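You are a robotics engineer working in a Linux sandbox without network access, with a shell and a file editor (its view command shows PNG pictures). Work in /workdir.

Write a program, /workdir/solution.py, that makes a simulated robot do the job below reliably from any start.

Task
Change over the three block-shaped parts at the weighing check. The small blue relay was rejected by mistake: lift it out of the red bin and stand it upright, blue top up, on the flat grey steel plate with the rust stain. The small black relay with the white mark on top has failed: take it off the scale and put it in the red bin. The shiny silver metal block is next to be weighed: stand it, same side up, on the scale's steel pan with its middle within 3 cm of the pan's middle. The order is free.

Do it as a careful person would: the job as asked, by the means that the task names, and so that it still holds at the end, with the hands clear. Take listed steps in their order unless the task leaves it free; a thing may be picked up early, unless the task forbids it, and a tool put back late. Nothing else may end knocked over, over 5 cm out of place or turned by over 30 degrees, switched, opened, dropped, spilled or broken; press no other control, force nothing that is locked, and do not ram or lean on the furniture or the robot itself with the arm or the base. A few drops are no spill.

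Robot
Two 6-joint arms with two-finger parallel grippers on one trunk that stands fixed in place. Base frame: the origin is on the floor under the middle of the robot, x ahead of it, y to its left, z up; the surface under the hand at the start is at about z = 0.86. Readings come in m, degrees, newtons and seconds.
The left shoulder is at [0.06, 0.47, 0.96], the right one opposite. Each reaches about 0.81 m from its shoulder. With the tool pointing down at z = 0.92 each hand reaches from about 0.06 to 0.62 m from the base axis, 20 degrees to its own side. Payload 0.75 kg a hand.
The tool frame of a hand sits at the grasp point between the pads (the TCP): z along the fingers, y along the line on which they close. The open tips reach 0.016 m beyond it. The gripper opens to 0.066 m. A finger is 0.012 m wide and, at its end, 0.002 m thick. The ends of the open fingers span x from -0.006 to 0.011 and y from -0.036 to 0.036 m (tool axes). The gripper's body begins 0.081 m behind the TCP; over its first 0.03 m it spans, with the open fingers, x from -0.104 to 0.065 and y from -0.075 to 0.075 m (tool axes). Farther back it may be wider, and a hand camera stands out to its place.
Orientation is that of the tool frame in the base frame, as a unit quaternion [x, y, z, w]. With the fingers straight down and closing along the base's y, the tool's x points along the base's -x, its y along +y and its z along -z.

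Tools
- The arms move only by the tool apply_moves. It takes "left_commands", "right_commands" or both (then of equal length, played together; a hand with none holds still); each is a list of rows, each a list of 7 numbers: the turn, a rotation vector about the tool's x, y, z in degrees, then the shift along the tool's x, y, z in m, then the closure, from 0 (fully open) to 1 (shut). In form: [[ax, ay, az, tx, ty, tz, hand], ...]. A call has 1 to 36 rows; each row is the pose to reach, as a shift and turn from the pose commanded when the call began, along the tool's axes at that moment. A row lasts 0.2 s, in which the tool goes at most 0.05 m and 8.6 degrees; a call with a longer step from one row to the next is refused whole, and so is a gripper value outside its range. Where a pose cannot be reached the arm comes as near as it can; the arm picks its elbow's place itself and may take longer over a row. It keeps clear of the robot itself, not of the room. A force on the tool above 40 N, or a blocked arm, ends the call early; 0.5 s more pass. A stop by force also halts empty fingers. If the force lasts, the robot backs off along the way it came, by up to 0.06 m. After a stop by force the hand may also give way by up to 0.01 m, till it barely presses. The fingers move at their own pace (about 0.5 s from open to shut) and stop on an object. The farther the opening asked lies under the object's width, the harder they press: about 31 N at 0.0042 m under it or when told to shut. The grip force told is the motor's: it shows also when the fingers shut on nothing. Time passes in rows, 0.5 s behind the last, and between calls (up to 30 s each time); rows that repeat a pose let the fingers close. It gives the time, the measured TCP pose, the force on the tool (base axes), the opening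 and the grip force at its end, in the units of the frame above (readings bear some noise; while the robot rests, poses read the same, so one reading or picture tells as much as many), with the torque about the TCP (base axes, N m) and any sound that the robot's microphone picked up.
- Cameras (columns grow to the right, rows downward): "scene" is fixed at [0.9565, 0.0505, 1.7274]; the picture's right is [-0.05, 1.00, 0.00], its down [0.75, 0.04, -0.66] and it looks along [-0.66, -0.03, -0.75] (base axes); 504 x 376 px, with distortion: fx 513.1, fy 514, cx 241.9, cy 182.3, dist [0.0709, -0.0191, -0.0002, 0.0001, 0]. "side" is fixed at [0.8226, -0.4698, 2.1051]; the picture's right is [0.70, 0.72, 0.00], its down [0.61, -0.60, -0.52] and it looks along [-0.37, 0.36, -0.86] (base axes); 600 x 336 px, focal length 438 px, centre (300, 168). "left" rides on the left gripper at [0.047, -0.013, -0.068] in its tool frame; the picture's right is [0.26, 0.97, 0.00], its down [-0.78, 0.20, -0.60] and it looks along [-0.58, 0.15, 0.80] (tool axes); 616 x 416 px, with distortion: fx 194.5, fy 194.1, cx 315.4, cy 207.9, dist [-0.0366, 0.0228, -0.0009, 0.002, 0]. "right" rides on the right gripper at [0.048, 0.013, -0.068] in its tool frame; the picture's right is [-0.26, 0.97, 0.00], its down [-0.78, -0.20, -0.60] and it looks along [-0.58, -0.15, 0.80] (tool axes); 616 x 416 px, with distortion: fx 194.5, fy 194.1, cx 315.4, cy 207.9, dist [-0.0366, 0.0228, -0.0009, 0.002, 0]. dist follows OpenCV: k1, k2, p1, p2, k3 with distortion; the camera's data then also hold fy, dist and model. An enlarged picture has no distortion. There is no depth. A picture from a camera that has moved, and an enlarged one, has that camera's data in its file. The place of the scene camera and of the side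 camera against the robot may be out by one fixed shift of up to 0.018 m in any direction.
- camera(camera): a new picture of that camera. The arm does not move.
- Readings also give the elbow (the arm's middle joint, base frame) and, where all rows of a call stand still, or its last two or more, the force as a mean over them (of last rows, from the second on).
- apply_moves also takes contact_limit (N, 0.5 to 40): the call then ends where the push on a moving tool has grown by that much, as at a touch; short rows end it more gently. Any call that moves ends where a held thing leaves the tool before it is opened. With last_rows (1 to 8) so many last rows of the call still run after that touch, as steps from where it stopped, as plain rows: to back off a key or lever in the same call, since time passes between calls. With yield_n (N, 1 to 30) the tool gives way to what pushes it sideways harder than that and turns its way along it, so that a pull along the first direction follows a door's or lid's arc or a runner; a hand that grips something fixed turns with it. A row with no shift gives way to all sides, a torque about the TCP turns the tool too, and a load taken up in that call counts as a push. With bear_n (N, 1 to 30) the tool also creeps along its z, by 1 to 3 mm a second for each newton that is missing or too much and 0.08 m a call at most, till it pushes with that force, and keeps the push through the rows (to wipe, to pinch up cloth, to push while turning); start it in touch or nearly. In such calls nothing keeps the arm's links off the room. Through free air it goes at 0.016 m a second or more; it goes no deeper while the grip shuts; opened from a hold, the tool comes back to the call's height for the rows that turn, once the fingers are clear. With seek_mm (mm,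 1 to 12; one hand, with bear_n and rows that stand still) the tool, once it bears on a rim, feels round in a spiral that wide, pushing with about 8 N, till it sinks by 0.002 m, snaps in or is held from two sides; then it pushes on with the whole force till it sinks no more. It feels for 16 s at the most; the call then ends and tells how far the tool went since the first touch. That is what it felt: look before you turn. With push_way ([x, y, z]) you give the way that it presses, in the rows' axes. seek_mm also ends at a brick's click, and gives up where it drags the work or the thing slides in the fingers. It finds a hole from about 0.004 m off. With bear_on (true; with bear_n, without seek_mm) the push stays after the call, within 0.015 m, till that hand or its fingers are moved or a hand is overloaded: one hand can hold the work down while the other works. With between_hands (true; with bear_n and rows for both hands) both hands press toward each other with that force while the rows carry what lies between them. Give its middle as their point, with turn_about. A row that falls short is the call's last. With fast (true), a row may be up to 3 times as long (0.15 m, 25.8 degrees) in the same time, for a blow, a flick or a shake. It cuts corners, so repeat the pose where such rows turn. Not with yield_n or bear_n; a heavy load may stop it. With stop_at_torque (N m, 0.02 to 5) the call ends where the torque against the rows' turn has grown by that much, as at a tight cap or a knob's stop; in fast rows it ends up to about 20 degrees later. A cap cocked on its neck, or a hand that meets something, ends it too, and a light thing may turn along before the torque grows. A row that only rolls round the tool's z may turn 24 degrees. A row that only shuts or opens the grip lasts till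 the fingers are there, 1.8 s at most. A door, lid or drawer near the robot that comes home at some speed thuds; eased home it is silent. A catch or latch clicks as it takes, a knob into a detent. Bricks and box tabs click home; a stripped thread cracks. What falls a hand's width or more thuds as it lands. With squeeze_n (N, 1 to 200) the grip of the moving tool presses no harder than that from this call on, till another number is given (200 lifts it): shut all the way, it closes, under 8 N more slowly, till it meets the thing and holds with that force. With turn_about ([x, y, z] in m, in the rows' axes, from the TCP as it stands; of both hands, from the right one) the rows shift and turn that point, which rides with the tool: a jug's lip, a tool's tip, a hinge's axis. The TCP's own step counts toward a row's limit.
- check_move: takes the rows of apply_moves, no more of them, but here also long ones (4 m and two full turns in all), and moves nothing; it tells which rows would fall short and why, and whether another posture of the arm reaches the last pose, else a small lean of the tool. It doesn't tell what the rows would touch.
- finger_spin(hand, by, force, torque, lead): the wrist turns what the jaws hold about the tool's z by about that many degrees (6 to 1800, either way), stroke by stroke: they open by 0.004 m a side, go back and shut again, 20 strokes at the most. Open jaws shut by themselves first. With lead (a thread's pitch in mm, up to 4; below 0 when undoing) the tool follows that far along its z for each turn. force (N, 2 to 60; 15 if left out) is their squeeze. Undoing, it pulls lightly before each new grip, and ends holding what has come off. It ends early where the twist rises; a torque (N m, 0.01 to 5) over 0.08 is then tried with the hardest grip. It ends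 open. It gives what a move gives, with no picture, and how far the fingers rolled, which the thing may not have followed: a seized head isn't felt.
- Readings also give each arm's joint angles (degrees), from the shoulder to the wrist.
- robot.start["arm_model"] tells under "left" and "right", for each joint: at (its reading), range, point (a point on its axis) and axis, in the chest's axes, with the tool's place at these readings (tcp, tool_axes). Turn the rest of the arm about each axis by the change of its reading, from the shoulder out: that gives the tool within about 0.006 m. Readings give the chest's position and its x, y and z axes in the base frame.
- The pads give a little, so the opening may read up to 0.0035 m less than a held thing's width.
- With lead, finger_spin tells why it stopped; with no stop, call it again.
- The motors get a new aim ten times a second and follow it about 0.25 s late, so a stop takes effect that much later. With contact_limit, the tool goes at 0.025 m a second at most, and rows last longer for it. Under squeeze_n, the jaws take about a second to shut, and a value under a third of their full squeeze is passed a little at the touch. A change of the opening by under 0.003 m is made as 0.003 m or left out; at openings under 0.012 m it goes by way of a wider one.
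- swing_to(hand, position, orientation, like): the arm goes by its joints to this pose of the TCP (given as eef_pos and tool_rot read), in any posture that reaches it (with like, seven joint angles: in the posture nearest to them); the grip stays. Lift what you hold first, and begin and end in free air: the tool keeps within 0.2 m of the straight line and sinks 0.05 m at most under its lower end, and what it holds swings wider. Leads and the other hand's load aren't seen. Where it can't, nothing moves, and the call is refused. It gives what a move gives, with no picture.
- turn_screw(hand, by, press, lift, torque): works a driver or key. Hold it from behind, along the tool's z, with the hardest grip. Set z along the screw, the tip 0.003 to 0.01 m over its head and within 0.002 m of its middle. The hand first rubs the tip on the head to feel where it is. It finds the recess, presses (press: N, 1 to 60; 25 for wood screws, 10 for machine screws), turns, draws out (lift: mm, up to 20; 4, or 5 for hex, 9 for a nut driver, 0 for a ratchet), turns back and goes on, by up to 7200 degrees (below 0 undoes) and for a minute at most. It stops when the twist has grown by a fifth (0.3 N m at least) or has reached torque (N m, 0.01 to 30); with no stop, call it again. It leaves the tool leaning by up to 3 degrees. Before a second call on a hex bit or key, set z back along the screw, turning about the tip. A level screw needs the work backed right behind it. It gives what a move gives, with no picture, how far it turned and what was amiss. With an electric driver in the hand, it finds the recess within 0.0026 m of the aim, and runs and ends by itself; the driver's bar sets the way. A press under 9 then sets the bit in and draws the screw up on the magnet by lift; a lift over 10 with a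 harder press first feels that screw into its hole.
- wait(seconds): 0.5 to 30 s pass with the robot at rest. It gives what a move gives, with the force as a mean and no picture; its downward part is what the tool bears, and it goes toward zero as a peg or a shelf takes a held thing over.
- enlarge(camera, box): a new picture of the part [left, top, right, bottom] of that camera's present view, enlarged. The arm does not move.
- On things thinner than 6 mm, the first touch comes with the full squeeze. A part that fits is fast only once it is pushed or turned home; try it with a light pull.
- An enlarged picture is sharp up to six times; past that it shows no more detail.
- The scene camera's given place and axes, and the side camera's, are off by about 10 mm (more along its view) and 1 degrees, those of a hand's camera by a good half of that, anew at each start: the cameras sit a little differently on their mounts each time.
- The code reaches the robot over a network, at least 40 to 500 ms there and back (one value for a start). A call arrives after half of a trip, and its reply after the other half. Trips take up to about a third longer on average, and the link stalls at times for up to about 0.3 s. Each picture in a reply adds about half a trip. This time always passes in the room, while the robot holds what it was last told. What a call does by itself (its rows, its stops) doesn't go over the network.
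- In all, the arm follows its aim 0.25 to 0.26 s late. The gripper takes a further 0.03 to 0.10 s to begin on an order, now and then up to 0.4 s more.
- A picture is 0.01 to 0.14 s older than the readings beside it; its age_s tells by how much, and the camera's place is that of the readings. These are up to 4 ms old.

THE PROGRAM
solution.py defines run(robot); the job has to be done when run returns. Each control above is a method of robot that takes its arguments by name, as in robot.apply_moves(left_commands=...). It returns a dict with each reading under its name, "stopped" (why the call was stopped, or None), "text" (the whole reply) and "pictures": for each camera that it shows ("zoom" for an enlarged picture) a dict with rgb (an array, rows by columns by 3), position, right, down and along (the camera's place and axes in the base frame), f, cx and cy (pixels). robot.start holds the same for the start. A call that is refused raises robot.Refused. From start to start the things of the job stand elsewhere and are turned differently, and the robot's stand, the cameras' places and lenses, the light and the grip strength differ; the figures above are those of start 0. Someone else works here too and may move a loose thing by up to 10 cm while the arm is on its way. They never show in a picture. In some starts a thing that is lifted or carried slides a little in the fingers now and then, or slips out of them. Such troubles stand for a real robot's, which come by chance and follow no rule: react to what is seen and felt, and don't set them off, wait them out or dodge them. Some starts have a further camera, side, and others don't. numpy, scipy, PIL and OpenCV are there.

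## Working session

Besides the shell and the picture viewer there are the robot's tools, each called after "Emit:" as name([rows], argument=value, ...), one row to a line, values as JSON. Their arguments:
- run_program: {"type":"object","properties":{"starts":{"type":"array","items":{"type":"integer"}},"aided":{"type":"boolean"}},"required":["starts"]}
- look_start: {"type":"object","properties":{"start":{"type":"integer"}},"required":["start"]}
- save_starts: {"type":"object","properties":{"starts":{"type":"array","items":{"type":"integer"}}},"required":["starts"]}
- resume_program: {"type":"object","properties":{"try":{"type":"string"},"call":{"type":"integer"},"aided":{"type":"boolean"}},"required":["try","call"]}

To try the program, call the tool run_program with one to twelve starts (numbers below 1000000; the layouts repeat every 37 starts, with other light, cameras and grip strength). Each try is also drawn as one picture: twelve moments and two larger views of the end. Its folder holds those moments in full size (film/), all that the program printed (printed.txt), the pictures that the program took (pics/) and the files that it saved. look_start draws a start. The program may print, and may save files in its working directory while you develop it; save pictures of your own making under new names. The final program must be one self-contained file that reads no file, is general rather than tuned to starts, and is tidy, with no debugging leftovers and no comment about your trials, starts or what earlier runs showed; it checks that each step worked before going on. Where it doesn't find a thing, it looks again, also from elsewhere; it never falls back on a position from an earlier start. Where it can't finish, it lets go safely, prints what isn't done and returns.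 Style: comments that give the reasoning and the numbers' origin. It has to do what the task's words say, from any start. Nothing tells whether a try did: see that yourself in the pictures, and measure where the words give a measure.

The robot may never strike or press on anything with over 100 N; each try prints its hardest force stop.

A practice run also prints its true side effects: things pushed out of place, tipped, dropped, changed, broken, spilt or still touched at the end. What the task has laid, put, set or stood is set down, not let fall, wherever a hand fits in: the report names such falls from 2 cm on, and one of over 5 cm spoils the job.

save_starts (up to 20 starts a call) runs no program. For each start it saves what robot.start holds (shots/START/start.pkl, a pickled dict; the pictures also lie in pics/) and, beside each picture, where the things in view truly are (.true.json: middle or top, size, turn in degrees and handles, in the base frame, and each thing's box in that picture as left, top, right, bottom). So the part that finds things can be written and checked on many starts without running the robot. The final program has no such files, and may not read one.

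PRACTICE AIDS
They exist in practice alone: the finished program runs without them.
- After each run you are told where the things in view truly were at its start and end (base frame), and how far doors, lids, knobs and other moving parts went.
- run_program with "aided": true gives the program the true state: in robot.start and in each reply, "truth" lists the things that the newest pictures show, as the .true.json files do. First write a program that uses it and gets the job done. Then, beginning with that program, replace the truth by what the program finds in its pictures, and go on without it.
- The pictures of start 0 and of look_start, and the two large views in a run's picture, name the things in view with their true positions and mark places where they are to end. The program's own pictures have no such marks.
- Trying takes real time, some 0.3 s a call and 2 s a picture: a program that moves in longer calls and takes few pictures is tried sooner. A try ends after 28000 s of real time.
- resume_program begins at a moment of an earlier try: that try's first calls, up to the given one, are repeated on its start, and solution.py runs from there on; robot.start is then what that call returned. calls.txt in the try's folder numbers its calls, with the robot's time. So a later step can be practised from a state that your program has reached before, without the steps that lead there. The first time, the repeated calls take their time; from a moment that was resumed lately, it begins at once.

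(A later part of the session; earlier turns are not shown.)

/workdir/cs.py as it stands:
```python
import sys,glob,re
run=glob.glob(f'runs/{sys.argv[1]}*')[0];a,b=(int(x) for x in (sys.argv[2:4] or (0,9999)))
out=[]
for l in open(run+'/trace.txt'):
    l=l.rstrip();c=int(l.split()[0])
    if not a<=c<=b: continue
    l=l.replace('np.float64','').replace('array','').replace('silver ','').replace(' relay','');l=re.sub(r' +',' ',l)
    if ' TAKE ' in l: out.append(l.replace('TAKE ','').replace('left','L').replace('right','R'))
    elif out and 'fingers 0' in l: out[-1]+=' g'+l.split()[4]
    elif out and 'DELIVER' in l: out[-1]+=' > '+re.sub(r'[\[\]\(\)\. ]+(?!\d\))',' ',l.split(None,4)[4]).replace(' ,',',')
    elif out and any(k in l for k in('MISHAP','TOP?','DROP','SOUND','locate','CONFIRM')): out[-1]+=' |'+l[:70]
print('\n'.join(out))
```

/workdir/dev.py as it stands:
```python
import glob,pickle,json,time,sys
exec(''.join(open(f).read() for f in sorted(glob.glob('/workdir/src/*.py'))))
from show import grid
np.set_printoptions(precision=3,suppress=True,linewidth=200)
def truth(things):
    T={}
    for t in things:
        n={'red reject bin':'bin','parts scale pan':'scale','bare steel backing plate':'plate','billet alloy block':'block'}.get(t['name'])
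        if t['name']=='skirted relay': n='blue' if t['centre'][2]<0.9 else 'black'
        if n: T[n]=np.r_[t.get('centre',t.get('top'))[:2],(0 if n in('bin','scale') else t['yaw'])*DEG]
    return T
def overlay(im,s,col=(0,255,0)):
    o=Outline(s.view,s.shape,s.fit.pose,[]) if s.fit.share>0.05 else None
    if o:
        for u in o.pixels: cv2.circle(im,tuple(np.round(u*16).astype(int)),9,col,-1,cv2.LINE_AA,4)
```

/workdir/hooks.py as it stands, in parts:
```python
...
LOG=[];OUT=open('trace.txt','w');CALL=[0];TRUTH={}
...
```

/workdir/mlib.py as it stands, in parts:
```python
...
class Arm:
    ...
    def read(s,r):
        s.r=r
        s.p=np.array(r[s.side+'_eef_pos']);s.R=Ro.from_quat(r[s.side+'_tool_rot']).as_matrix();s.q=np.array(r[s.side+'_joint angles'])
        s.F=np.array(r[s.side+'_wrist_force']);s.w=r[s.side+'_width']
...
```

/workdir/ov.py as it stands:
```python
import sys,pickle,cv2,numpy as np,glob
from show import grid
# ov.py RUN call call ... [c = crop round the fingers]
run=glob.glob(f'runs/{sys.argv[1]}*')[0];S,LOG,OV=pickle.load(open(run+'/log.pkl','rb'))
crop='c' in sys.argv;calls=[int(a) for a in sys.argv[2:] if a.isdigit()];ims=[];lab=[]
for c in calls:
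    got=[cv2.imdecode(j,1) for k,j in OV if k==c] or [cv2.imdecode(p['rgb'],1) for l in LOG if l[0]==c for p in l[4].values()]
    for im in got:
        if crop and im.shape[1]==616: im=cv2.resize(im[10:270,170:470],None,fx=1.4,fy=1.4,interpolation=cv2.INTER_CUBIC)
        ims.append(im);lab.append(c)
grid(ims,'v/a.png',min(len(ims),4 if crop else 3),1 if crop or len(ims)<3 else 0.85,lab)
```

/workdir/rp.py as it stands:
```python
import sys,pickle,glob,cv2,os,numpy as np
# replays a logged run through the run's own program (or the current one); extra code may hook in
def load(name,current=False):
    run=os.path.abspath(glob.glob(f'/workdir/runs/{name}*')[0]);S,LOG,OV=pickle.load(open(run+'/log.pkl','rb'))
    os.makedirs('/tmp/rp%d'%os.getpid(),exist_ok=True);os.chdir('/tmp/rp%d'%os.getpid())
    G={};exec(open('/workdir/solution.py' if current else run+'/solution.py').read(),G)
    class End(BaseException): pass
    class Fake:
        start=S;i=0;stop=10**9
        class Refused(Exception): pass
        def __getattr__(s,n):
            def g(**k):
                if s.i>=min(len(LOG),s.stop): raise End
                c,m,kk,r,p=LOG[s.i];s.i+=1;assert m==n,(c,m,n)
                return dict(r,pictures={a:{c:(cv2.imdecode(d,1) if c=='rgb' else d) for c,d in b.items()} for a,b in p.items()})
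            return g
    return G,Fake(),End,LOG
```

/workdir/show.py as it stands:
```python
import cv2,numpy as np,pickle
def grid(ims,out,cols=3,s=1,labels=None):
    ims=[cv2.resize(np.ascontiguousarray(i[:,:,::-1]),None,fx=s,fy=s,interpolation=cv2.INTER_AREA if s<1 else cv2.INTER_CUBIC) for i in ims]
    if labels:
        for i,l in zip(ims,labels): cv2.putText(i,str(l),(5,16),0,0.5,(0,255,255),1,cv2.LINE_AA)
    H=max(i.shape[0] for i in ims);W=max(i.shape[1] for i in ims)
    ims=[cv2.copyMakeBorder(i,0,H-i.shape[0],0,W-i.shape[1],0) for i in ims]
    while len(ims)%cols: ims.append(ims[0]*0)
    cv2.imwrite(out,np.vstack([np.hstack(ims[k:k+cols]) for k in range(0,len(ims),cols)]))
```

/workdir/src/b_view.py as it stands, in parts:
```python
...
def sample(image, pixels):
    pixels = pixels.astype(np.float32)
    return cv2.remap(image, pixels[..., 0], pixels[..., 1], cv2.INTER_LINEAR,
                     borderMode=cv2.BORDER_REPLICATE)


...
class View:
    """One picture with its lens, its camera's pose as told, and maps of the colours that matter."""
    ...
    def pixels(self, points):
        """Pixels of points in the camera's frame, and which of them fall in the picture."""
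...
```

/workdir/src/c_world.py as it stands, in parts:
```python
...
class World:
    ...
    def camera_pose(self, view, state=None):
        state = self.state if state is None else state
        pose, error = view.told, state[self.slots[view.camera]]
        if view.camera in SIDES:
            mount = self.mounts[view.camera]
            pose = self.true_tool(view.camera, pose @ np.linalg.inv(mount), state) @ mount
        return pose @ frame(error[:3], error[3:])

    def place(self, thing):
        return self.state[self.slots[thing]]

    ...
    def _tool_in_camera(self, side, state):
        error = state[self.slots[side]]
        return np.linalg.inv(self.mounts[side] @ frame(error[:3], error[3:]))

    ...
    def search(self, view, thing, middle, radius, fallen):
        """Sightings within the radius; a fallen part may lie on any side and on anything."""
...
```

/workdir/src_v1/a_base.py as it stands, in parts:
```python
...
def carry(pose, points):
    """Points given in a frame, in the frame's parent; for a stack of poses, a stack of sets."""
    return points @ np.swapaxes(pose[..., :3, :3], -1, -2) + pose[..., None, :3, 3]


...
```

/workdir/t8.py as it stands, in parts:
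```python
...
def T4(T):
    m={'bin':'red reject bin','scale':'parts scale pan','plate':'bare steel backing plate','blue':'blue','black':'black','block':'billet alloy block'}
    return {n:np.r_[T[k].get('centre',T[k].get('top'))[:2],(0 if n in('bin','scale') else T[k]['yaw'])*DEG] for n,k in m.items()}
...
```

```bash
cd /workdir && cat > tb.py <<'EOF'
import sys,pickle,glob,numpy as np
run=glob.glob(f'runs/{sys.argv[1]}*')[0];S,LOG,OV=pickle.load(open(run+'/log.pkl','rb'));name,side=sys.argv[2:4];a,b=map(int,sys.argv[4:6])
for c,n,k,r,p in LOG:
    if a<=c<=b:
        t=r.get('truth') or [];t=t['things'] if isinstance(t,dict) else t
        x=[(np.round(np.array(x['centre'])*1000).astype(int).tolist(),x['yaw'],x.get('tilt')) for x in t if name in x['name']]
        print(c,n[:5],r.get('time_s'),np.round(np.array(r.get(side+'_eef_pos',[]))*1000).astype(int).tolist(),r.get(side+'_width'),r.get(side+'_wrist_force'),x,'B' if 'bear_n' in k else '',(r.get('stopped') or '')[:60],[l for l in r['text'].split('\n') if 'heard' in l] or '')
EOF
python3 tb.py 017_start40 billet right 1018 1031; echo; python3 tb.py 017_start40 billet right 520 526; echo;  python3 tb.py 017_start40 billet right 547 554; echo; python3 tb.py 017_start40 billet left 928 937
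```

```text
1018 apply 1375.9 [315, 3, 892] 0.0456 [-2.8, -5.0, -11.7] [([314, 0, 885], -141.0, 90)]   
1019 apply 1376.8 [316, 4, 896] 0.0456 [-1.3, -0.3, -12.8] [([315, 1, 889], -140.0, 90)]   
1020 apply 1377.7 [316, 5, 905] 0.0468 [10.7, 23.4, 0.9] [([315, 2, 881], -148.0, 90)]   
1021 apply 1378.6 [315, 4, 906] 0.0456 [-12.1, -21.7, -3.8] [([314, 1, 881], -143.0, 90)]   
1022 apply 1379.4 [316, 5, 906] 0.0456 [-8.4, -17.5, 1.6] [([315, 2, 881], -139.0, 90)]   
1023 apply 1380.3 [317, 7, 906] 0.0456 [-10.6, -21.2, 3.8] [([316, 4, 881], -139.0, 90)]   
1024 apply 1381.2 [318, 7, 905] 0.0456 [4.8, 11.7, 20.0] [([316, 4, 881], -148.0, 90)]   
1025 apply 1384.9 [317, 6, 905] 0.0456 [2.4, 7.0, 15.1] [([316, 3, 881], -149.0, 90)] B  
1026 apply 1387.0 [318, 6, 906] 0.0657 [2.3, 4.0, 0.3] [([316, 3, 881], -148.0, 90)]   
1027 apply 1388.3 [318, 3, 924] 0.0657 [-2.7, -5.0, -8.6] [([316, 3, 881], -148.0, 90)]   
1028 apply 1389.4 [318, 6, 967] 0.0657 [-1.2, -1.8, -9.1] [([316, 3, 881], -148.0, 90)]   
1029 apply 1390.7 [317, 6, 1013] 0.0657 [-9.9, -18.4, -9.6] [([316, 3, 881], -148.0, 90)]   
1030 apply 1391.8 [316, 4, 1046] 0.0657 [-2.5, -6.4, -10.3] [([316, 3, 881], -148.0, 90)]   

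520 apply 698.3 [321, 8, 890] 0.066 [1.2, 4.9, 7.1] [([317, 4, 883], 120.0, 0)]   
521 camer None [] None None [([317, 4, 883], 120.0, 0)]   
522 apply 700.7 [321, 8, 888] 0.0409 [1.2, 0.6, 7.5] [([317, 4, 883], 120.0, 0)]   
523 apply 702.4 [320, 5, 903] 0.0409 [-0.6, -1.2, -12.6] [([316, 1, 897], 120.0, 1)]   
524 apply 704.5 [323, 9, 951] 0.0 [1.1, 0.9, 0.7] [([304, 51, 881], -157.0, 90)]  stopped in row 3 (right hand): the held thing left the tool; 
525 apply 706.0 [322, 8, 1007] 0.0 [-0.8, -1.1, -10.3] [([304, 51, 881], -157.0, 90)]   
526 apply 707.0 [322, 7, 1023] 0.0 [-10.8, -20.3, -8.3] [([304, 51, 881], -157.0, 90)]   

547 camer None [] None None [([304, 51, 881], -157.0, 90)]   
548 apply 741.1 [303, 54, 890] 0.066 [6.0, 11.7, -0.5] [([304, 51, 881], -157.0, 90)]   
549 apply 742.4 [303, 54, 889] 0.0456 [2.9, 6.4, -0.6] [([304, 53, 881], -158.0, 90)]   
550 apply 744.0 [301, 51, 899] 0.0456 [-0.6, -2.1, -12.6] [([302, 49, 890], -138.0, 91)]   
551 apply 744.9 [302, 54, 922] 0.0465 [-0.4, -1.7, -10.1] [([304, 53, 906], -171.0, 90)]   
552 apply 745.9 [304, 56, 928] 0.0 [4.5, 13.6, 3.4] [([304, 54, 881], -157.0, 90)]  stopped in row 1 (right hand): the held thing left the tool; 
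553 apply 747.2 [304, 55, 974] 0.0 [-1.5, -2.3, -9.2] [([304, 54, 881], -157.0, 90)]   
554 apply 748.3 [304, 54, 997] 0.0 [-9.9, -25.1, -9.3] [([304, 54, 881], -157.0, 90)]   

928 apply 1248.0 [327, -9, 883] 0.066 [2.0, -1.3, 2.0] [([319, -20, 881], -148.0, 90)]   
929 camer None [] None None [([319, -20, 881], -148.0, 90)]   
930 apply 1249.5 [332, -12, 890] 0.066 [-4.3, 12.1, 5.2] [([319, -20, 881], -148.0, 90)]   
931 apply 1251.3 [332, -14, 890] 0.0542 [-3.5, 8.9, 4.1] [([320, -20, 881], -140.0, 90)]   
932 apply 1253.0 [328, -9, 904] 0.0542 [2.6, 0.7, -9.6] [([318, -17, 897], 154.0, 88)]   
933 apply 1254.4 [324, -11, 940] 0.0542 [1.9, 1.6, -11.7] [([316, -19, 935], -179.0, 89)]   
934 apply 1256.7 [324, -12, 977] 0.0 [0.3, 0.9, 1.6] [([330, -70, 881], -150.0, 90)]  stopped in row 3 (left hand): the held thing left the tool;  
935 apply 1257.8 [324, -11, 983] 0.0 [0.2, -0.3, 5.0] [([330, -70, 881], -150.0, 90)]  stopped in row 1 (left hand): the held thing left the tool;  
936 apply 1259.3 [324, -10, 1042] 0.0 [0.3, 1.1, -10.1] [([330, -70, 881], -150.0, 90)]   
937 apply 1260.2 [322, -11, 1034] 0.0 [-7.4, 14.6, -5.2] [([330, -70, 881], -150.0, 90)]   
```

```bash
cd /workdir && python3 cs.py 017_start47 | cut -c1-230; echo; python3 cs.py 017_start46 | cut -c1-210 | head -32; echo; python3 cs.py 017_start48 | cut -c1-150 | head -12; grep -h "TAKE blue" runs/017*/trace.txt
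```

```text
 8 blue L (445,155,-1) z864 w27 tilt0 h27 yaw89 cost[8.3, 103.5, 103.0] [-20. 0. -20.] g27.4 >  320, 294, 870, 75, 0.2 
 43 black R (407,-166,-37) z910 w27 tilt-30 h28 yaw53 cost[18.3, 103.0] g27.0 >  312, 60, 860, 60, 13.1 
 73 block R (261,116,-73) z860 w43 tilt-30 h28 yaw17 cost[7.1, 2.7] g41.0 >  445, -153, 910, 0, 0.0  |104 TOP? [3]
104 black L (320,69,-31) z860 w27 tilt-5 h27 yaw59 cost[4.6, 18.8] g27.0 >  458, 135, 864, -90, 1.5 
138 block L (446,-150,-90) z910 LYING w54 tilt50 h30 yaw90 cost[20.9] [20. -0. 0.] g57.4 >  365, -90, 910, -30, 4.0  |175 MISHAP the block is not standing where it was set down |183 locate block True (356,-89,-34) z910 [(0.29, (36
183 block R (356,-89,-34) z910 w43 tilt0 h27 yaw56 cost[0.0] g45.6 >  444, -156, 910, 45, 0.0  |208 TOP? [2]
208 block L (445,-154,-43) z910 LYING w54 tilt50 h30 yaw-223 cost[22.2] [-10. -0. -20.] g59.3 |226 MISHAP the fingers missed the block |238 locate block True (445,-153,-44) z910 [(0.27, (44, -15)), (0.27, (
238 block R (445,-153,-44) z910 w43 tilt0 h27 yaw46 cost[0.0] g45.6 >  442, -156, 910, 45, 0.0  |261 TOP? [1]
261 block L (442,-154,-43) z910 LYING w54 tilt-50 h28 yaw-43 cost[19.5] [ 10. 0. -20.] |273 MISHAP the left arm was stopped: stopped in row 1 (left hand): the
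273 block L (442,-154,-44) z910 LYING w54 tilt50 h30 yaw-224 cost[22.2] [-10. -0. -20.] g59.3 |290 MISHAP the fingers missed the block |302 locate block True (446,-154,-40) z910 [(0.3, (45, -16)), (0.29, (4
302 block R (446,-154,-40) z910 w43 tilt0 h27 yaw50 cost[0.0] g45.6 >  442, -156, 910, 60, 0.0  |326 TOP? [0]
326 block L (442,-155,-28) z910 LYING w54 tilt50 h30 yaw-208 cost[21.1] [-20. -0. -0.] g57.8 >  362, -90, 910, -90, 4.1  |359 MISHAP the block is not standing where it was set down |367 locate block True (365,-83,-88) z910 [(0.25,
367 block R (365,-83,-88) z910 w43 tilt0 h27 yaw2 cost[0.0] g41.0 >  442, -156, 910, -15, 0.0  |393 TOP? [-1] |400 CONFIRM True [(0.03), (0.14), (0.1), (0.04)]

 8 blue L (446,145,-2) z864 w27 tilt5 h27 yaw88 cost[8.9, 103.5, 9.5] [-20. 0. -20.] g26.9 >  296, 307, 870, 60, 0.3 
 36 black R (401,-73,18) z910 w27 tilt-5 h27 yaw18 cost[6.4, 9.5] g26.9 >  264, 30, 860, 90, 6.7 
 71 black L (264,31,90) z860 w27 tilt0 h27 yaw-90 cost[1.5, 10.3] g26.9 >  461, 138, 864, -90, 0.4 
106 block L (322,122,11) z860 w54 tilt-10 h27 yaw11 cost[8.3] g54.1 >  294, 60, 860, -30, 4.4  |132 TOP? [3]
132 block L (297,57,-32) z860 LYING w44 tilt0 h26 yaw-122 cost[103.0] g40.8 >  294, 60, 860, -120, 103.5 
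161 block L (298,59,-30) z860 LYING w44 tilt0 h26 yaw-120 cost[103.0] g40.8 >  295, 60, 860, -120, 103.5 
187 block L (298,61,-30) z860 LYING w44 tilt0 h26 yaw-120 cost[103.2] g40.8 >  295, 60, 860, -120, 103.5 
213 block L (300,57,-29) z860 LYING w44 tilt0 h26 yaw-119 cost[103.0] g40.8 >  295, 60, 860, -120, 103.5 
240 block L (300,60,-30) z860 LYING w44 tilt0 h26 yaw-120 cost[103.1] g40.8 >  296, 60, 860, -120, 103.5 
268 block L (300,63,-32) z860 LYING w44 tilt0 h26 yaw-122 cost[103.4] g40.8 >  296, 60, 860, -120, 103.5 
292 block L (297,57,-28) z860 LYING w44 tilt0 h26 yaw-118 cost[103.0] g40.8 >  296, 60, 860, -120, 103.5 
319 block L (293,57,-30) z860 LYING w44 tilt0 h26 yaw-120 cost[103.0] |332 MISHAP the block is not as planned for
332 block L (283,44,-29) z860 LYING w44 tilt-5 h26 yaw-119 cost[103.0] |342 MISHAP the block is not as planned for
342 block L (293,58,-29) z860 LYING w44 tilt0 h26 yaw-119 cost[103.0] |355 MISHAP the block is not as planned for
355 block L (282,46,-29) z860 LYING w44 tilt0 h26 yaw-119 cost[103.0] |366 MISHAP the block is not as planned for
366 block L (294,59,-29) z860 LYING w44 tilt0 h26 yaw-119 cost[103.0] g41.1 >  296, 60, 860, -120, 103.5 
391 block L (292,55,-29) z860 LYING w44 tilt0 h26 yaw-119 cost[103.0] |404 MISHAP the block is not as planned for
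404 block L (285,36,-119) z860 LYING w44 tilt-5 h32 yaw-29 cost[104.1] |415 MISHAP the block is not as planned for
415 block L (296,58,148) z860 LYING w44 tilt0 h26 yaw-122 cost[103.0] g40.8 >  296, 60, 860, -120, 103.5 
441 block L (300,61,150) z860 LYING w44 tilt0 h26 yaw-120 cost[103.3] g40.8 >  296, 60, 860, -120, 103.5 
467 block L (292,56,150) z860 LYING w44 tilt0 h26 yaw-120 cost[103.0] g40.8 >  296, 60, 860, -120, 103.5 
492 block L (294,58,151) z860 LYING w44 tilt0 h26 yaw-119 cost[103.0] g41.1 >  296, 60, 860, -120, 103.5  |518 MISHAP the block is not standing where it was set down |529 locate block True (306,68,-32) z860 [(0
529 block R (306,68,-32) z860 w43 tilt-20 h28 yaw58 cost[0.7] g40.8 >  449, -166, 910, 30, 0.0  |558 TOP? [2]
558 block R (454,-164,-60) z910 LYING w44 tilt0 h26 yaw30 cost[103.5] g40.8 >  369, -120, 910, 30, 103.6 
583 block L (366,-122,-60) z910 LYING w54 tilt-50 h28 yaw-60 cost[11.1] |591 MISHAP the block is not where it was |600 locate block True (367,-119,-61) z910 [(0.26, (37, -12)), (0.26, (
600 block R (367,-119,-61) z910 w43 tilt0 h27 yaw29 cost[0.0] g40.8 >  449, -166, 910, 15, 0.0  |625 TOP? [1]
625 block R (454,-163,-74) z910 LYING w44 tilt0 h26 yaw16 cost[103.5] g40.8 >  369, -90, 910, 30, 103.5  |651 MISHAP the block is not standing where it was set down |659 locate block True (363,-93,-58) z910 [(0
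659 block R (363,-93,-58) z910 w43 tilt0 h27 yaw32 cost[0.0] g41.1 >  449, -166, 910, 15, 0.0  |685 TOP? [0]
685 block R (456,-162,-76) z910 LYING w44 tilt0 h26 yaw14 cost[103.5] g40.8 >  369, -90, 910, 30, 103.5 
710 block L (367,-91,-61) z910 LYING w54 tilt-50 h28 yaw-61 cost[11.1] |720 MISHAP the block is not where it was |729 locate block True (365,-92,-61) z910 [(0.3, (36, -9)), (0.3, (36, 
729 block R (365,-92,-61) z910 w43 tilt0 h27 yaw29 cost[0.0] g40.8 >  449, -167, 910, 15, 0.0  |753 MISHAP the block is not standing where it was set down |760 locate block True (441,-170,-79) z910 [(0.24, (44,
760 block R (441,-170,-79) z910 w43 tilt0 h27 yaw11 cost[0.0] g40.8 >  448, -167, 910, 15, 0.0  |785 MISHAP the block is not standing where it was set down |792 locate block True (438,-167,-80) z910 [(0.23, (44

 8 blue L (454,146,-1) z864 w27 tilt5 h33 yaw89 cost[4.5, 103.3, 9.1] [-20. -0. 0.] g26.5 >  339, 340, 870, 75, 0.2 
 40 black R (377,-230,-38) z910 w27 tilt-10 h27 yaw52 cost[5.4, 9.1] g26.9 >  293, 30, 860, 90, 5.2 
 72 black L (293,31,-1) z860 w27 tilt5 h27 yaw-91 cost[1.7, 7.3] | 84 MISHAP the black is not as planned for
 84 black L (343,31,1) z860 w27 tilt0 h27 yaw-89 cost[4.9, 7.3] | 93 MISHAP the black is not as planned for
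 93 black L (363,26,-1) z860 w27 tilt-10 h27 yaw89 cost[5.2, 7.4] g26.9 >  465, 127, 864, -90, 1.6 
129 block L (326,160,42) z860 w43 tilt-40 h29 yaw-48 cost[7.3] g40.9 >  368, -90, 910, -60, 3.6  |161 TOP? [3]
161 block R (369,-90,28) z910 LYING w44 tilt0 h26 yaw118 cost[103.5] g40.9 >  366, -90, 910, 120, 103.5 
188 block R (367,-89,30) z910 LYING w44 tilt0 h26 yaw120 cost[103.5] g40.7 >  365, -90, 910, 120, 103.5 
211 block R (365,-89,30) z910 LYING w44 tilt0 h26 yaw120 cost[103.5] g40.7 >  365, -90, 910, 120, 103.5 
234 block R (365,-88,30) z910 LYING w44 tilt0 h26 yaw120 cost[103.5] g40.7 >  364, -90, 910, 120, 103.5 
258 block R (364,-88,30) z910 LYING w44 tilt0 h26 yaw120 cost[103.5] g40.7 >  364, -90, 910, 120, 103.5 
281 block R (363,-88,29) z910 LYING w44 tilt0 h26 yaw119 cost[103.5] g40.7 >  363, -90, 910, 120, 103.5 
  8 TAKE blue relay left (447,50,3) z864 w27 tilt5 h33 yaw93 cost[56.0, 106.2, 107.7]
  8 TAKE blue relay left (446,145,-2) z864 w27 tilt5 h27 yaw88 cost[8.9, 103.5, 9.5] [-20.   0. -20.]
  8 TAKE blue relay left (445,155,-1) z864 w27 tilt0 h27 yaw89 cost[8.3, 103.5, 103.0] [-20.   0. -20.]
  8 TAKE blue relay left (454,146,-1) z864 w27 tilt5 h33 yaw89 cost[4.5, 103.3, 9.1] [-20.  -0.   0.]
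```

```bash
cd /workdir && awk '$1>=729 && $1<=875' runs/017_start46/trace.txt | grep -v "mount\|locate" | cut -c1-110 | head -50; python3 tb.py 017_start46 billet right 744 753 | cut -c1-130; python3 ov.py 017_start46 753 785 332 342 c
```

```text
729   afresh silver block left 0.46 (365,-93,-64) z910
729 TAKE silver block right (365,-92,-61) z910 w43 tilt0 h27 yaw29 cost[0.0]
735   refresh silver block right True m0.67 c1.00 s1.00 (365,-91,-60) z910
739   refresh silver block right True m0.68 c1.00 s0.91 (365,-91,-60) z910
740   fingers 0 -> 40.8 33.5
740 DELIVER silver block right (array([ 449., -167.,  910.]), 15, np.float64(0.0))
746   in hand m0.66 s0.73 [ 9.6  0.5 -9.3] [ 0.8 14.5  0.7]
749   touch [18.5, 0.4] dz -8.7 Fz [-8.5, 8.6, 14.3]
753   afresh silver block right 0.65 (438,-171,-75) z910
753   refresh silver block right True m0.65 c1.00 s1.00 (438,-171,-75) z910
753 MISHAP the silver block is not standing where it was set down
753 FIND ['silver block']
760   afresh silver block scene 0.57 (441,-169,-79) z910
760 TAKE silver block right (441,-170,-79) z910 w43 tilt0 h27 yaw11 cost[0.0]
766   refresh silver block right True m0.65 c1.00 s1.00 (440,-170,-77) z910
770   refresh silver block right True m0.65 c0.98 s0.91 (440,-170,-77) z910
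771   fingers 0 -> 40.8 32.8
771 DELIVER silver block right (array([ 448., -167.,  910.]), 15, np.float64(0.0))
776   in hand m0.66 s0.76 [ 9.1  1.2 -7.6] [ 0.  11.8  1.4]
781   touch [18.8, 1.7, 1.7, 0.1] dz -10.8 Fz [-8.7, 7.3, 4.5, -1.7, -1.4]
785   afresh silver block right 0.62 (438,-168,-77) z910
785   refresh silver block right True m0.62 c1.00 s1.00 (438,-168,-77) z910
785 MISHAP the silver block is not standing where it was set down
785 FIND ['silver block']
792   afresh silver block right 0.60 (438,-168,-79) z910
792 TAKE silver block right (438,-167,-80) z910 w43 tilt0 h27 yaw10 cost[0.0]
798   refresh silver block right True m0.64 c1.00 s1.00 (438,-167,-78) z910
802   refresh silver block right True m0.64 c0.94 s0.91 (438,-168,-77) z910
803   fingers 0 -> 40.8 33.1
803 DELIVER silver block right (array([ 449., -167.,  910.]), 15, np.float64(0.0))
808   in hand m0.67 s0.73 [ 8.3  1.  -5.4] [-0.  10.6  1.6]
812   touch [18.4, 1.6, 0.1] dz -8.9 Fz [-8.4, 12.5, 17.9, 18.7]
816   afresh silver block right 0.66 (438,-168,-76) z910
816   refresh silver block right True m0.66 c1.00 s1.00 (438,-168,-76) z910
816 MISHAP the silver block is not standing where it was set down
816 FIND ['silver block']
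824   afresh silver block right 0.64 (440,-168,-79) z910
824 TAKE silver block right (440,-167,-80) z910 w43 tilt0 h27 yaw10 cost[0.0]
830   refresh silver block right True m0.63 c1.00 s1.00 (440,-167,-78) z910
834   refresh silver block right True m0.64 c0.93 s0.91 (440,-167,-78) z910
835   fingers 0 -> 40.8 33.2
835 DELIVER silver block right (array([ 449., -167.,  910.]), 15, np.float64(0.0))
840   in hand m0.65 s0.72 [ 7.4  0.4 -7.8] [ 0.1 12.7  1.4]
844   touch [17.6, 3.5, 0.9] dz -10.7 Fz [-9.4, 13.8, 11.7, 16.4]
848   afresh silver block right 0.64 (439,-168,-77) z910
848   refresh silver block right True m0.64 c1.00 s1.00 (439,-168,-77) z910
848 MISHAP the silver block is not standing where it was set down
848 FIND ['silver block']
856   afresh silver block scene 0.55 (439,-167,-77) z910
856 TAKE silver block right (439,-167,-79) z910 w43 tilt0 h27 yaw11 cost[0.0]
744 apply 931.3 [450, -162, 965] 0.0408 [-19.7, -14.7, -8.5] [([447, -161, 960], 105.0, 0)]   
745 apply 932.1 [451, -161, 961] 0.0408 [1.7, 0.5, 2.5] [([448, -160, 956], 105.0, 0)]   
746 camer None [] None None [([448, -160, 956], 105.0, 0)]   
747 apply 933.5 [440, -165, 960] 0.0408 [-24.5, -17.0, -8.5] [([436, -164, 955], 105.0, 15)]   
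748 apply 937.1 [441, -164, 942] 0.0408 [7.3, 5.8, 8.6] [([436, -164, 937], 106.0, 10)] B  
749 apply 940.6 [441, -164, 941] 0.0408 [12.9, 8.5, 14.3] [([436, -164, 937], 106.0, 9)] B  
750 apply 941.8 [441, -164, 937] 0.066 [-14.2, -10.6, -2.5] [([437, -164, 933], 106.0, 0)]   
751 apply 942.9 [442, -165, 973] 0.066 [-2.8, -2.0, -9.4] [([437, -164, 933], 106.0, 0)]   
752 apply 943.9 [440, -165, 1003] 0.066 [12.5, 8.1, -0.9] [([437, -164, 933], 106.0, 0)]   
753 camer None [] None None [([437, -164, 933], 106.0, 0)]   
```

View /workdir/v/a.png

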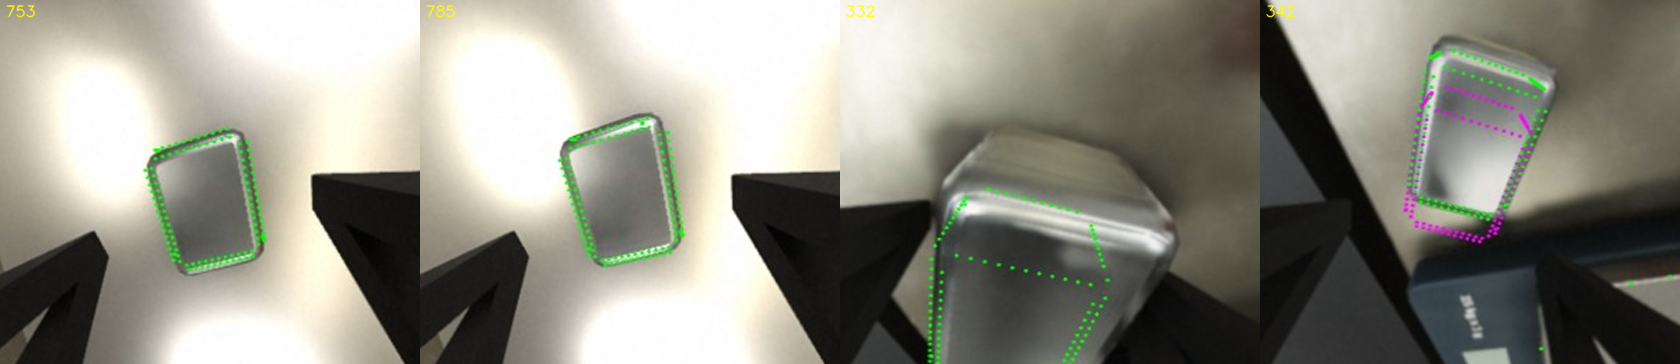

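```bash
cd /workdir && cat > bl.py <<'EOF'
# all hand-camera looks at the block, by kind
import sys,glob,re,pickle,cv2,numpy as np
from show import grid
kind=sys.argv[1];ims=[];lab=[]
for run in sorted(sum([glob.glob(f'runs/{a}*') for a in sys.argv[2:]],[])):
    T=open(run+'/trace.txt').read().split('\n');cur=None;calls=[];k=0
    for l in T:
        if ' TAKE ' in l: cur=l;k=0
        if cur and 'block' in cur and 'LYING' not in cur:
            if 'refresh silver' in l: k+=1
            if kind=='hand' and 'in hand' in l or kind in '123' and 'refresh silver' in l and k==int(kind): calls.append((int(l.split()[0]),l))
    if not calls: continue
    S,LOG,OV=pickle.load(open(run+'/log.pkl','rb'))
    c,l=calls[-1]
    im=[cv2.imdecode(j,1) for k,j in OV if k==c][0]
    ims.append(cv2.resize(im[40:330,170:470],None,fx=1.1,fy=1.1,interpolation=cv2.INTER_CUBIC));lab.append('%s %d %s'%(run[5:].replace('start',''),c,re.search(r'm[\d.]+',l)[0]))
    print(lab[-1],l[l.index('['):] if '[' in l else '')
grid(ims,'v/a.png',5,1,lab)
EOF
python3 bl.py hand 009 010 015 017
```

```text
009_11 187 m0.73 [-0.2  0.1  1.4] [-0.2  1.8  0. ]
009_12 166 m0.74 [ 0.5  0.3 -0.5] [-0.4  3.7 -0.1]
009_19 141 m0.80 [-0.8  0.3 -1.3] [-0.3  2.5  0.3]
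009_3 144 m0.81 [-0.4  0.6  1.3] [ 0.3  2.3 -0.3]
010_38 142 m0.71 [-0.1 -0.1  1.1] [-0.5  1.3  0. ]
010_39 139 m0.71 [-3.4 -0.2  3.4] [-0.  -3.1 -0.9]
010_41 159 m0.78 [-0.9 -0.   0.7] [-0.4 -1.4  0.1]
010_42 227 m0.64 [0.2 0.3 0.4] [-0.1  2.4  0.6]
010_43 175 m0.77 [-1.1  0.3  0.7] [1.2 1.9 0. ]
010_44 265 m0.62 [-3.8 -0.3  0.1] [0.9 3.5 0.7]
010_45 140 m0.73 [-4.6 -0.  -9.6] [ 0.1 -2.3  1. ]
010_52 169 m0.71 [-1.9  0.2  3.4] [-0.2 -1.7  0.6]
015_41 127 m0.73 [-6.8  0.7  1.9] [-0.  -2.1  1. ]
015_42 182 m0.64 [-1.   0.3  2.9] [-0.   2.1  0.9]
015_44 160 m0.72 [-4.1 -0.1  0.2] [ 0.1 -4.4  1.3]
015_50 118 m0.71 [1.7 0.7 2.3] [ 0.7 -2.8 -0.5]
017_40 964 m0.53 [ 0.  -0.1  8.7] [ 0.3  2.1 -0.9]
017_46 840 m0.65 [ 7.4  0.4 -7.8] [ 0.1 12.7  1.4]
017_47 385 m0.57 [-0.6  0.9  1.3] [0.6 3.6 0.4]
017_48 153 m0.59 [ 1.8 -0.6  0.6] [-0.  -0.  -0.7]
```

View /workdir/v/a.png

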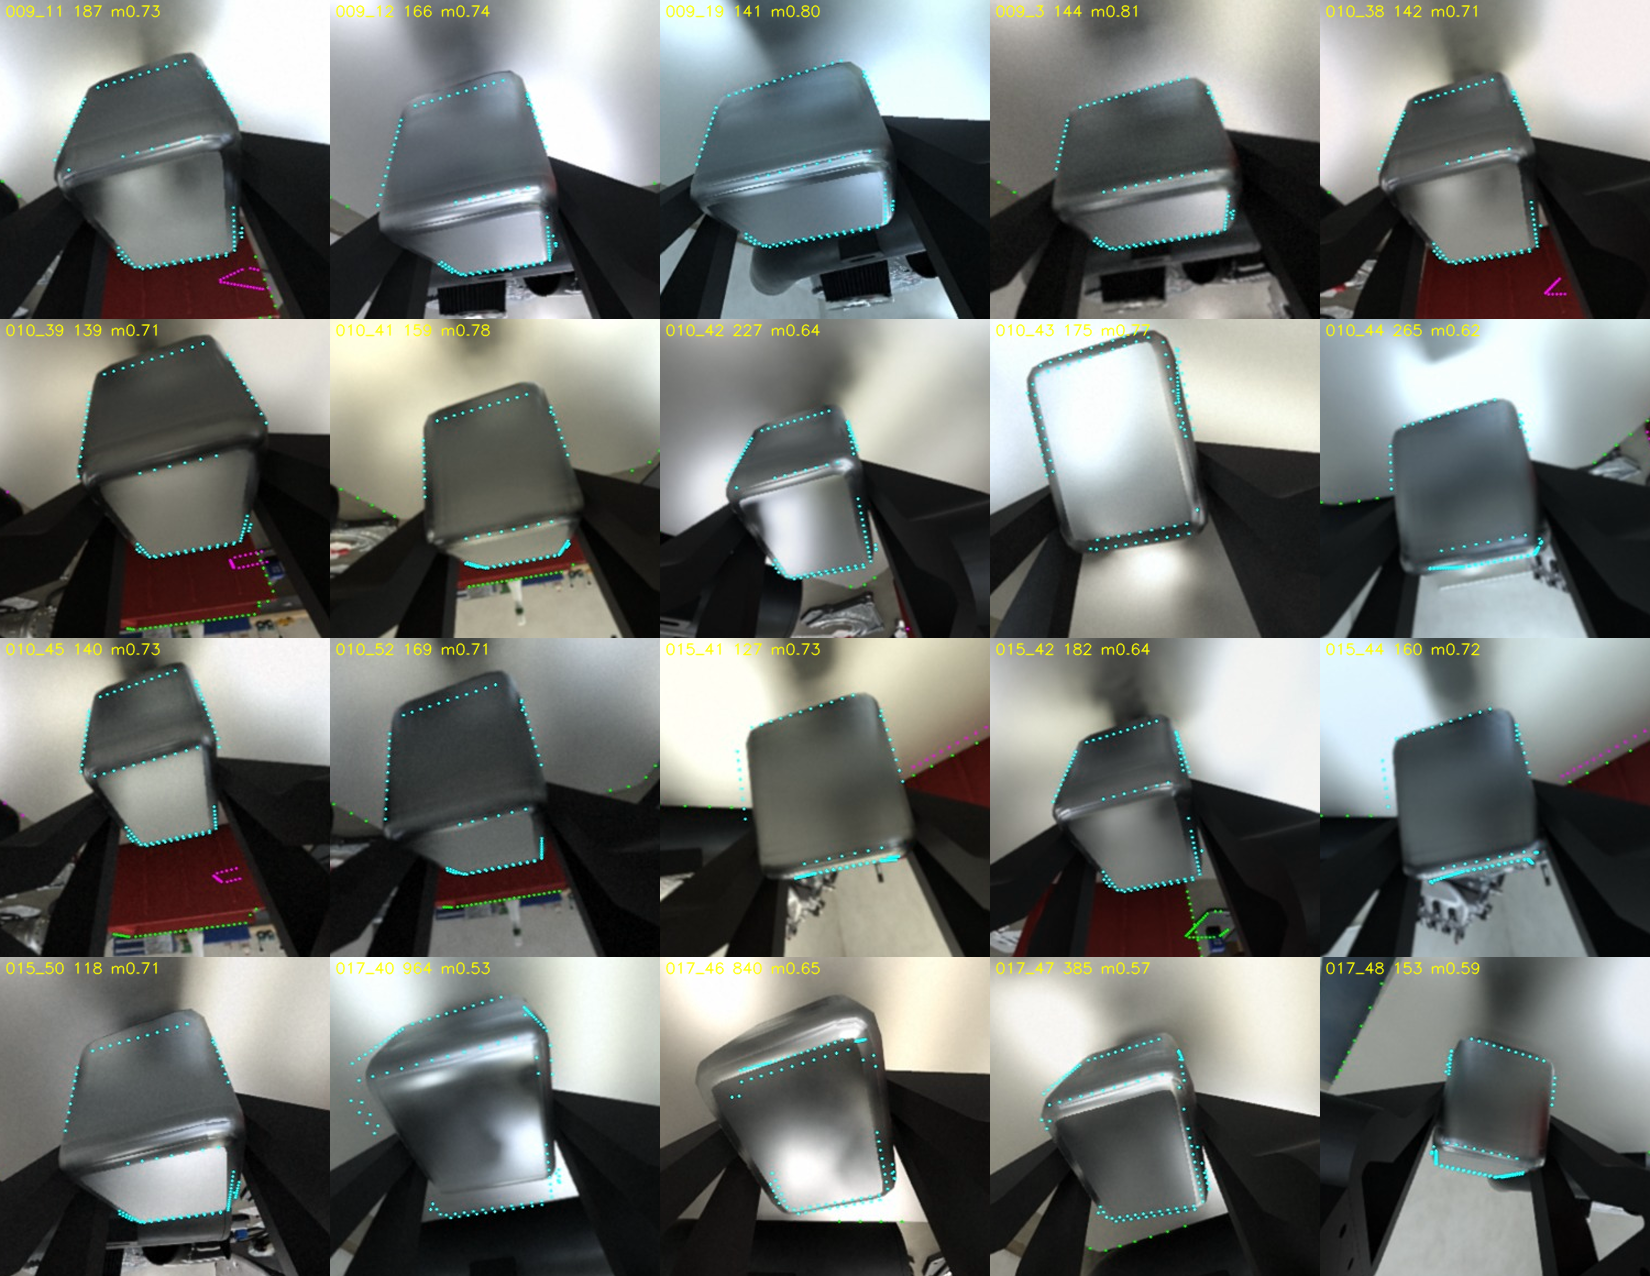

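```bash
cd /workdir && mkdir -p ds && cat > mkds.py <<'EOF'
from rp import *
def one(name):
    G,F,End,LOG=load(name);D=[]
    W_=G['World'];J=[]
    def tru(key):
        t=LOG[F.i-1][3].get('truth') or [];t=t['things'] if isinstance(t,dict) else t
        return [x for x in t if x['name']==key]
    S=F.start['truth'];S=S['things'] if isinstance(S,dict) else S
    fix={k:[x for x in S if x['name']==n][0] for k,n in(('bin','red reject bin'),('scale','parts scale pan'))}
    def add(W,v,kind,extra):
        b=tru('billet alloy block')
        if not b or LOG[F.i-1][1]!='camera' or v.camera not in('left','right') or v.camera not in LOG[F.i-1][4]: return
        g=np.mean([W.place(getattr(W,k))[:2]-np.array(x.get('top',x.get('centre'))[:2]) for k,x in fix.items()],axis=0)
        cam=W.camera_pose(v);cam[:2,3]-=g
        D.append(dict(run=name,call=F.i,kind=kind,pic=LOG[F.i-1][4][v.camera],side=v.camera,masked=np.packbits(v.masked>0),cam=cam,truth=b[0],gauge=g,**extra))
    rf=W_.refresh
    def r2(W,th,v):
        p0=W.place(th).copy();r=rf(W,th,v)
        if th is W.block: add(W,v,'stand',dict(before=p0,after=W.place(th).copy(),base=th.base))
        return r
    W_.refresh=r2
    ih=W_.find_in_hand
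    def i2(W,v,shape,grip):
        r=ih(W,v,shape,grip)
        if shape.size[0]>0.04 and shape.size[1]>0.04: add(W,v,'hand',dict(grip=grip,tool=W._tool_in_camera(v.camera,W.state)))
        return r
    W_.find_in_hand=i2
    try: G['run'](F)
    except (End,AssertionError) as e: print('ended',name,F.i,len(LOG),repr(e))
    pickle.dump(D,open(f'/workdir/ds/{name}.pkl','wb'));print(name,len(D),flush=True)
import io,contextlib
for n in sys.argv[1:]: one(n)
EOF
export OMP_NUM_THREADS=1; (python3 mkds.py 017_start40 017_start47 009_start11 009_start12 009_start19 009_start3 010_start38 010_start39 010_start41 010_start42 | grep -v again > /tmp/a0 &  python3 mkds.py 017_start46 017_start48 010_start43 010_start44 010_start45 010_start52 015_start41 015_start42 015_start44 015_start50 016_start15 016_start2| grep -v again > /tmp/a1; wait); cat /tmp/a0 /tmp/a1
```

```text
Not done: the silver block is not in its place.
017_start40 129
017_start47 33
009_start11 9
009_start12 8
009_start19 4
009_start3 4
010_start38 4
010_start39 4
010_start41 4
010_start42 12
Not done: the silver block is not in its place.
017_start46 105
Not done: the silver block is not in its place.
017_start48 122
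010_start43 6
010_start44 10
010_start45 4
010_start52 8
015_start41 4
015_start42 8
015_start44 4
015_start50 4
016_start15 5
016_start2 5
```

```bash
cd /workdir && cat > tz.py <<'EOF'
import pickle,glob,cv2,numpy as np,sys
from show import grid
ims=[];lab=[]
for run in sorted(sum([glob.glob(f'runs/{a}*') for a in sys.argv[1:]],[])):
    S,LOG,OV=pickle.load(open(run+'/log.pkl','rb'))
    for c,side,pose,k in pickle.load(open(run+'/tops.pkl','rb')):
        l=LOG[c-1];p=l[4]['zoom'];t=LOG[c-2][3]['truth'];t=t['things'] if isinstance(t,dict) else t
        im=cv2.imdecode(p['rgb'],1);ims.append(cv2.resize(im,None,fx=330/max(im.shape),fy=330/max(im.shape),interpolation=cv2.INTER_AREA))
        lab.append('%s %d t%s %s'%(run[-2:],c,[x['tilt'] for x in t if 'billet' in x['name']],im.shape[:2]))
grid(ims,'v/a.png',5,1,lab)
EOF
python3 tz.py 017
```

```text
(no output)
```

View /workdir/v/a.png

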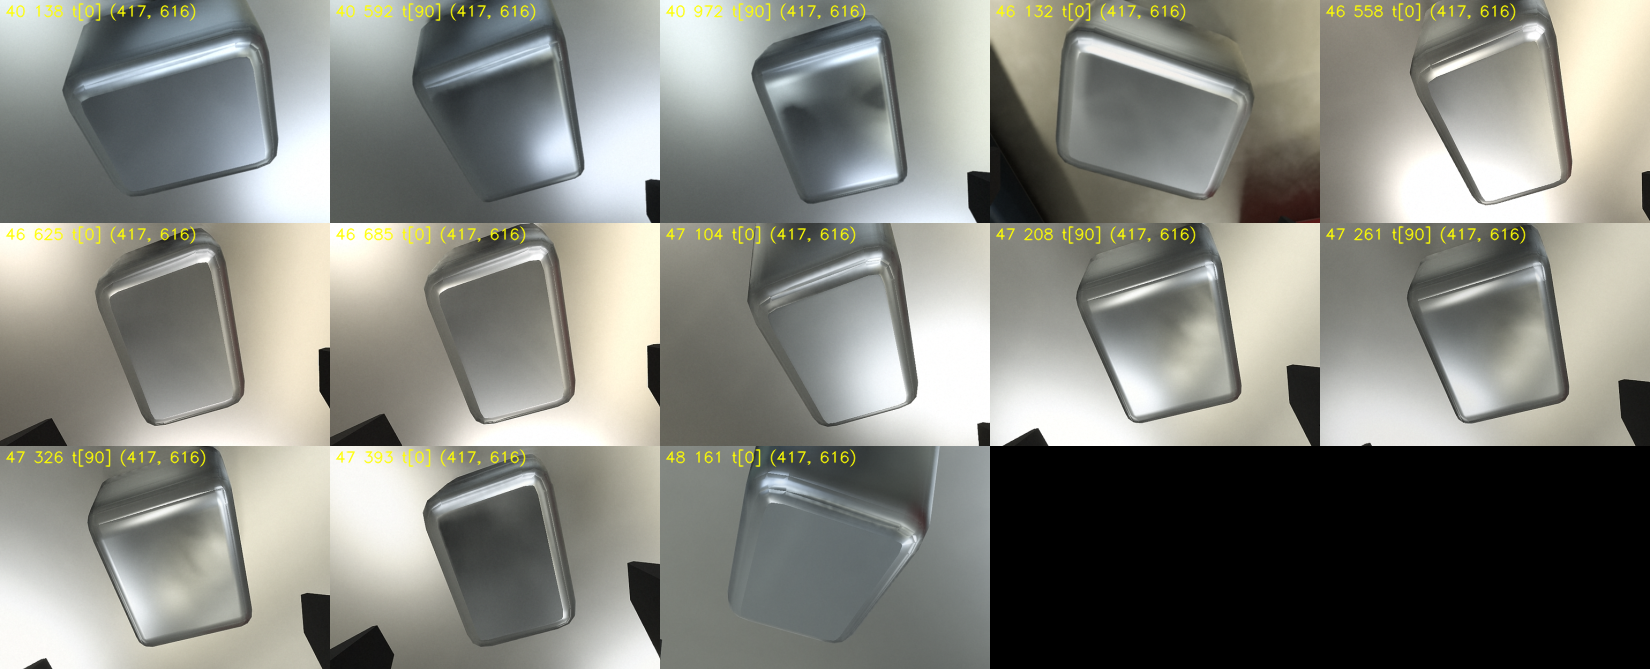

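```bash
cd /workdir && cat > tz2.py <<'EOF'
from dev import *
ims=[];lab=[];Z=[]
for run in sorted(sum([glob.glob(f'runs/{a}*') for a in sys.argv[1:]],[])):
    S,LOG,OV=pickle.load(open(run+'/log.pkl','rb'))
    for c,side,pose,k in pickle.load(open(run+'/tops.pkl','rb')):
        p=dict(LOG[c-1][4]['zoom']);t=LOG[c-2][3]['truth'];t=t['things'] if isinstance(t,dict) else t
        tilt=[x['tilt'] for x in t if 'billet' in x['name']][0];Z.append((run[-2:],c,side,p,pose,tilt))
        v=View(side,dict(p,rgb=cv2.imdecode(p['rgb'],1)))
        g=np.stack(np.meshgrid(np.arange(-150,150)*2e-4,np.arange(-175,175)*2e-4,[0.046]),-1)[:,:,0]
        im=(sample(v.rgb,v.pixels(carry(pose,g))[0])*255).astype('uint8')
        for x in(-21.5,21.5,-17,17):
            for y in(-27,27,-22.5,22.5):
                if (abs(x)>20)==(abs(y)>25): cv2.circle(im,(int(150+x*5),int(175+y*5)),2,(255,0,0),-1)
        ims.append(im);lab.append('%s %d t%s'%(run[-2:],c,tilt))
grid(ims,'v/a.png',5,1,lab);pickle.dump(Z,open('ds/zooms.pk','wb'))
EOF
python3 tz2.py 017
```

```text
(no output)
```

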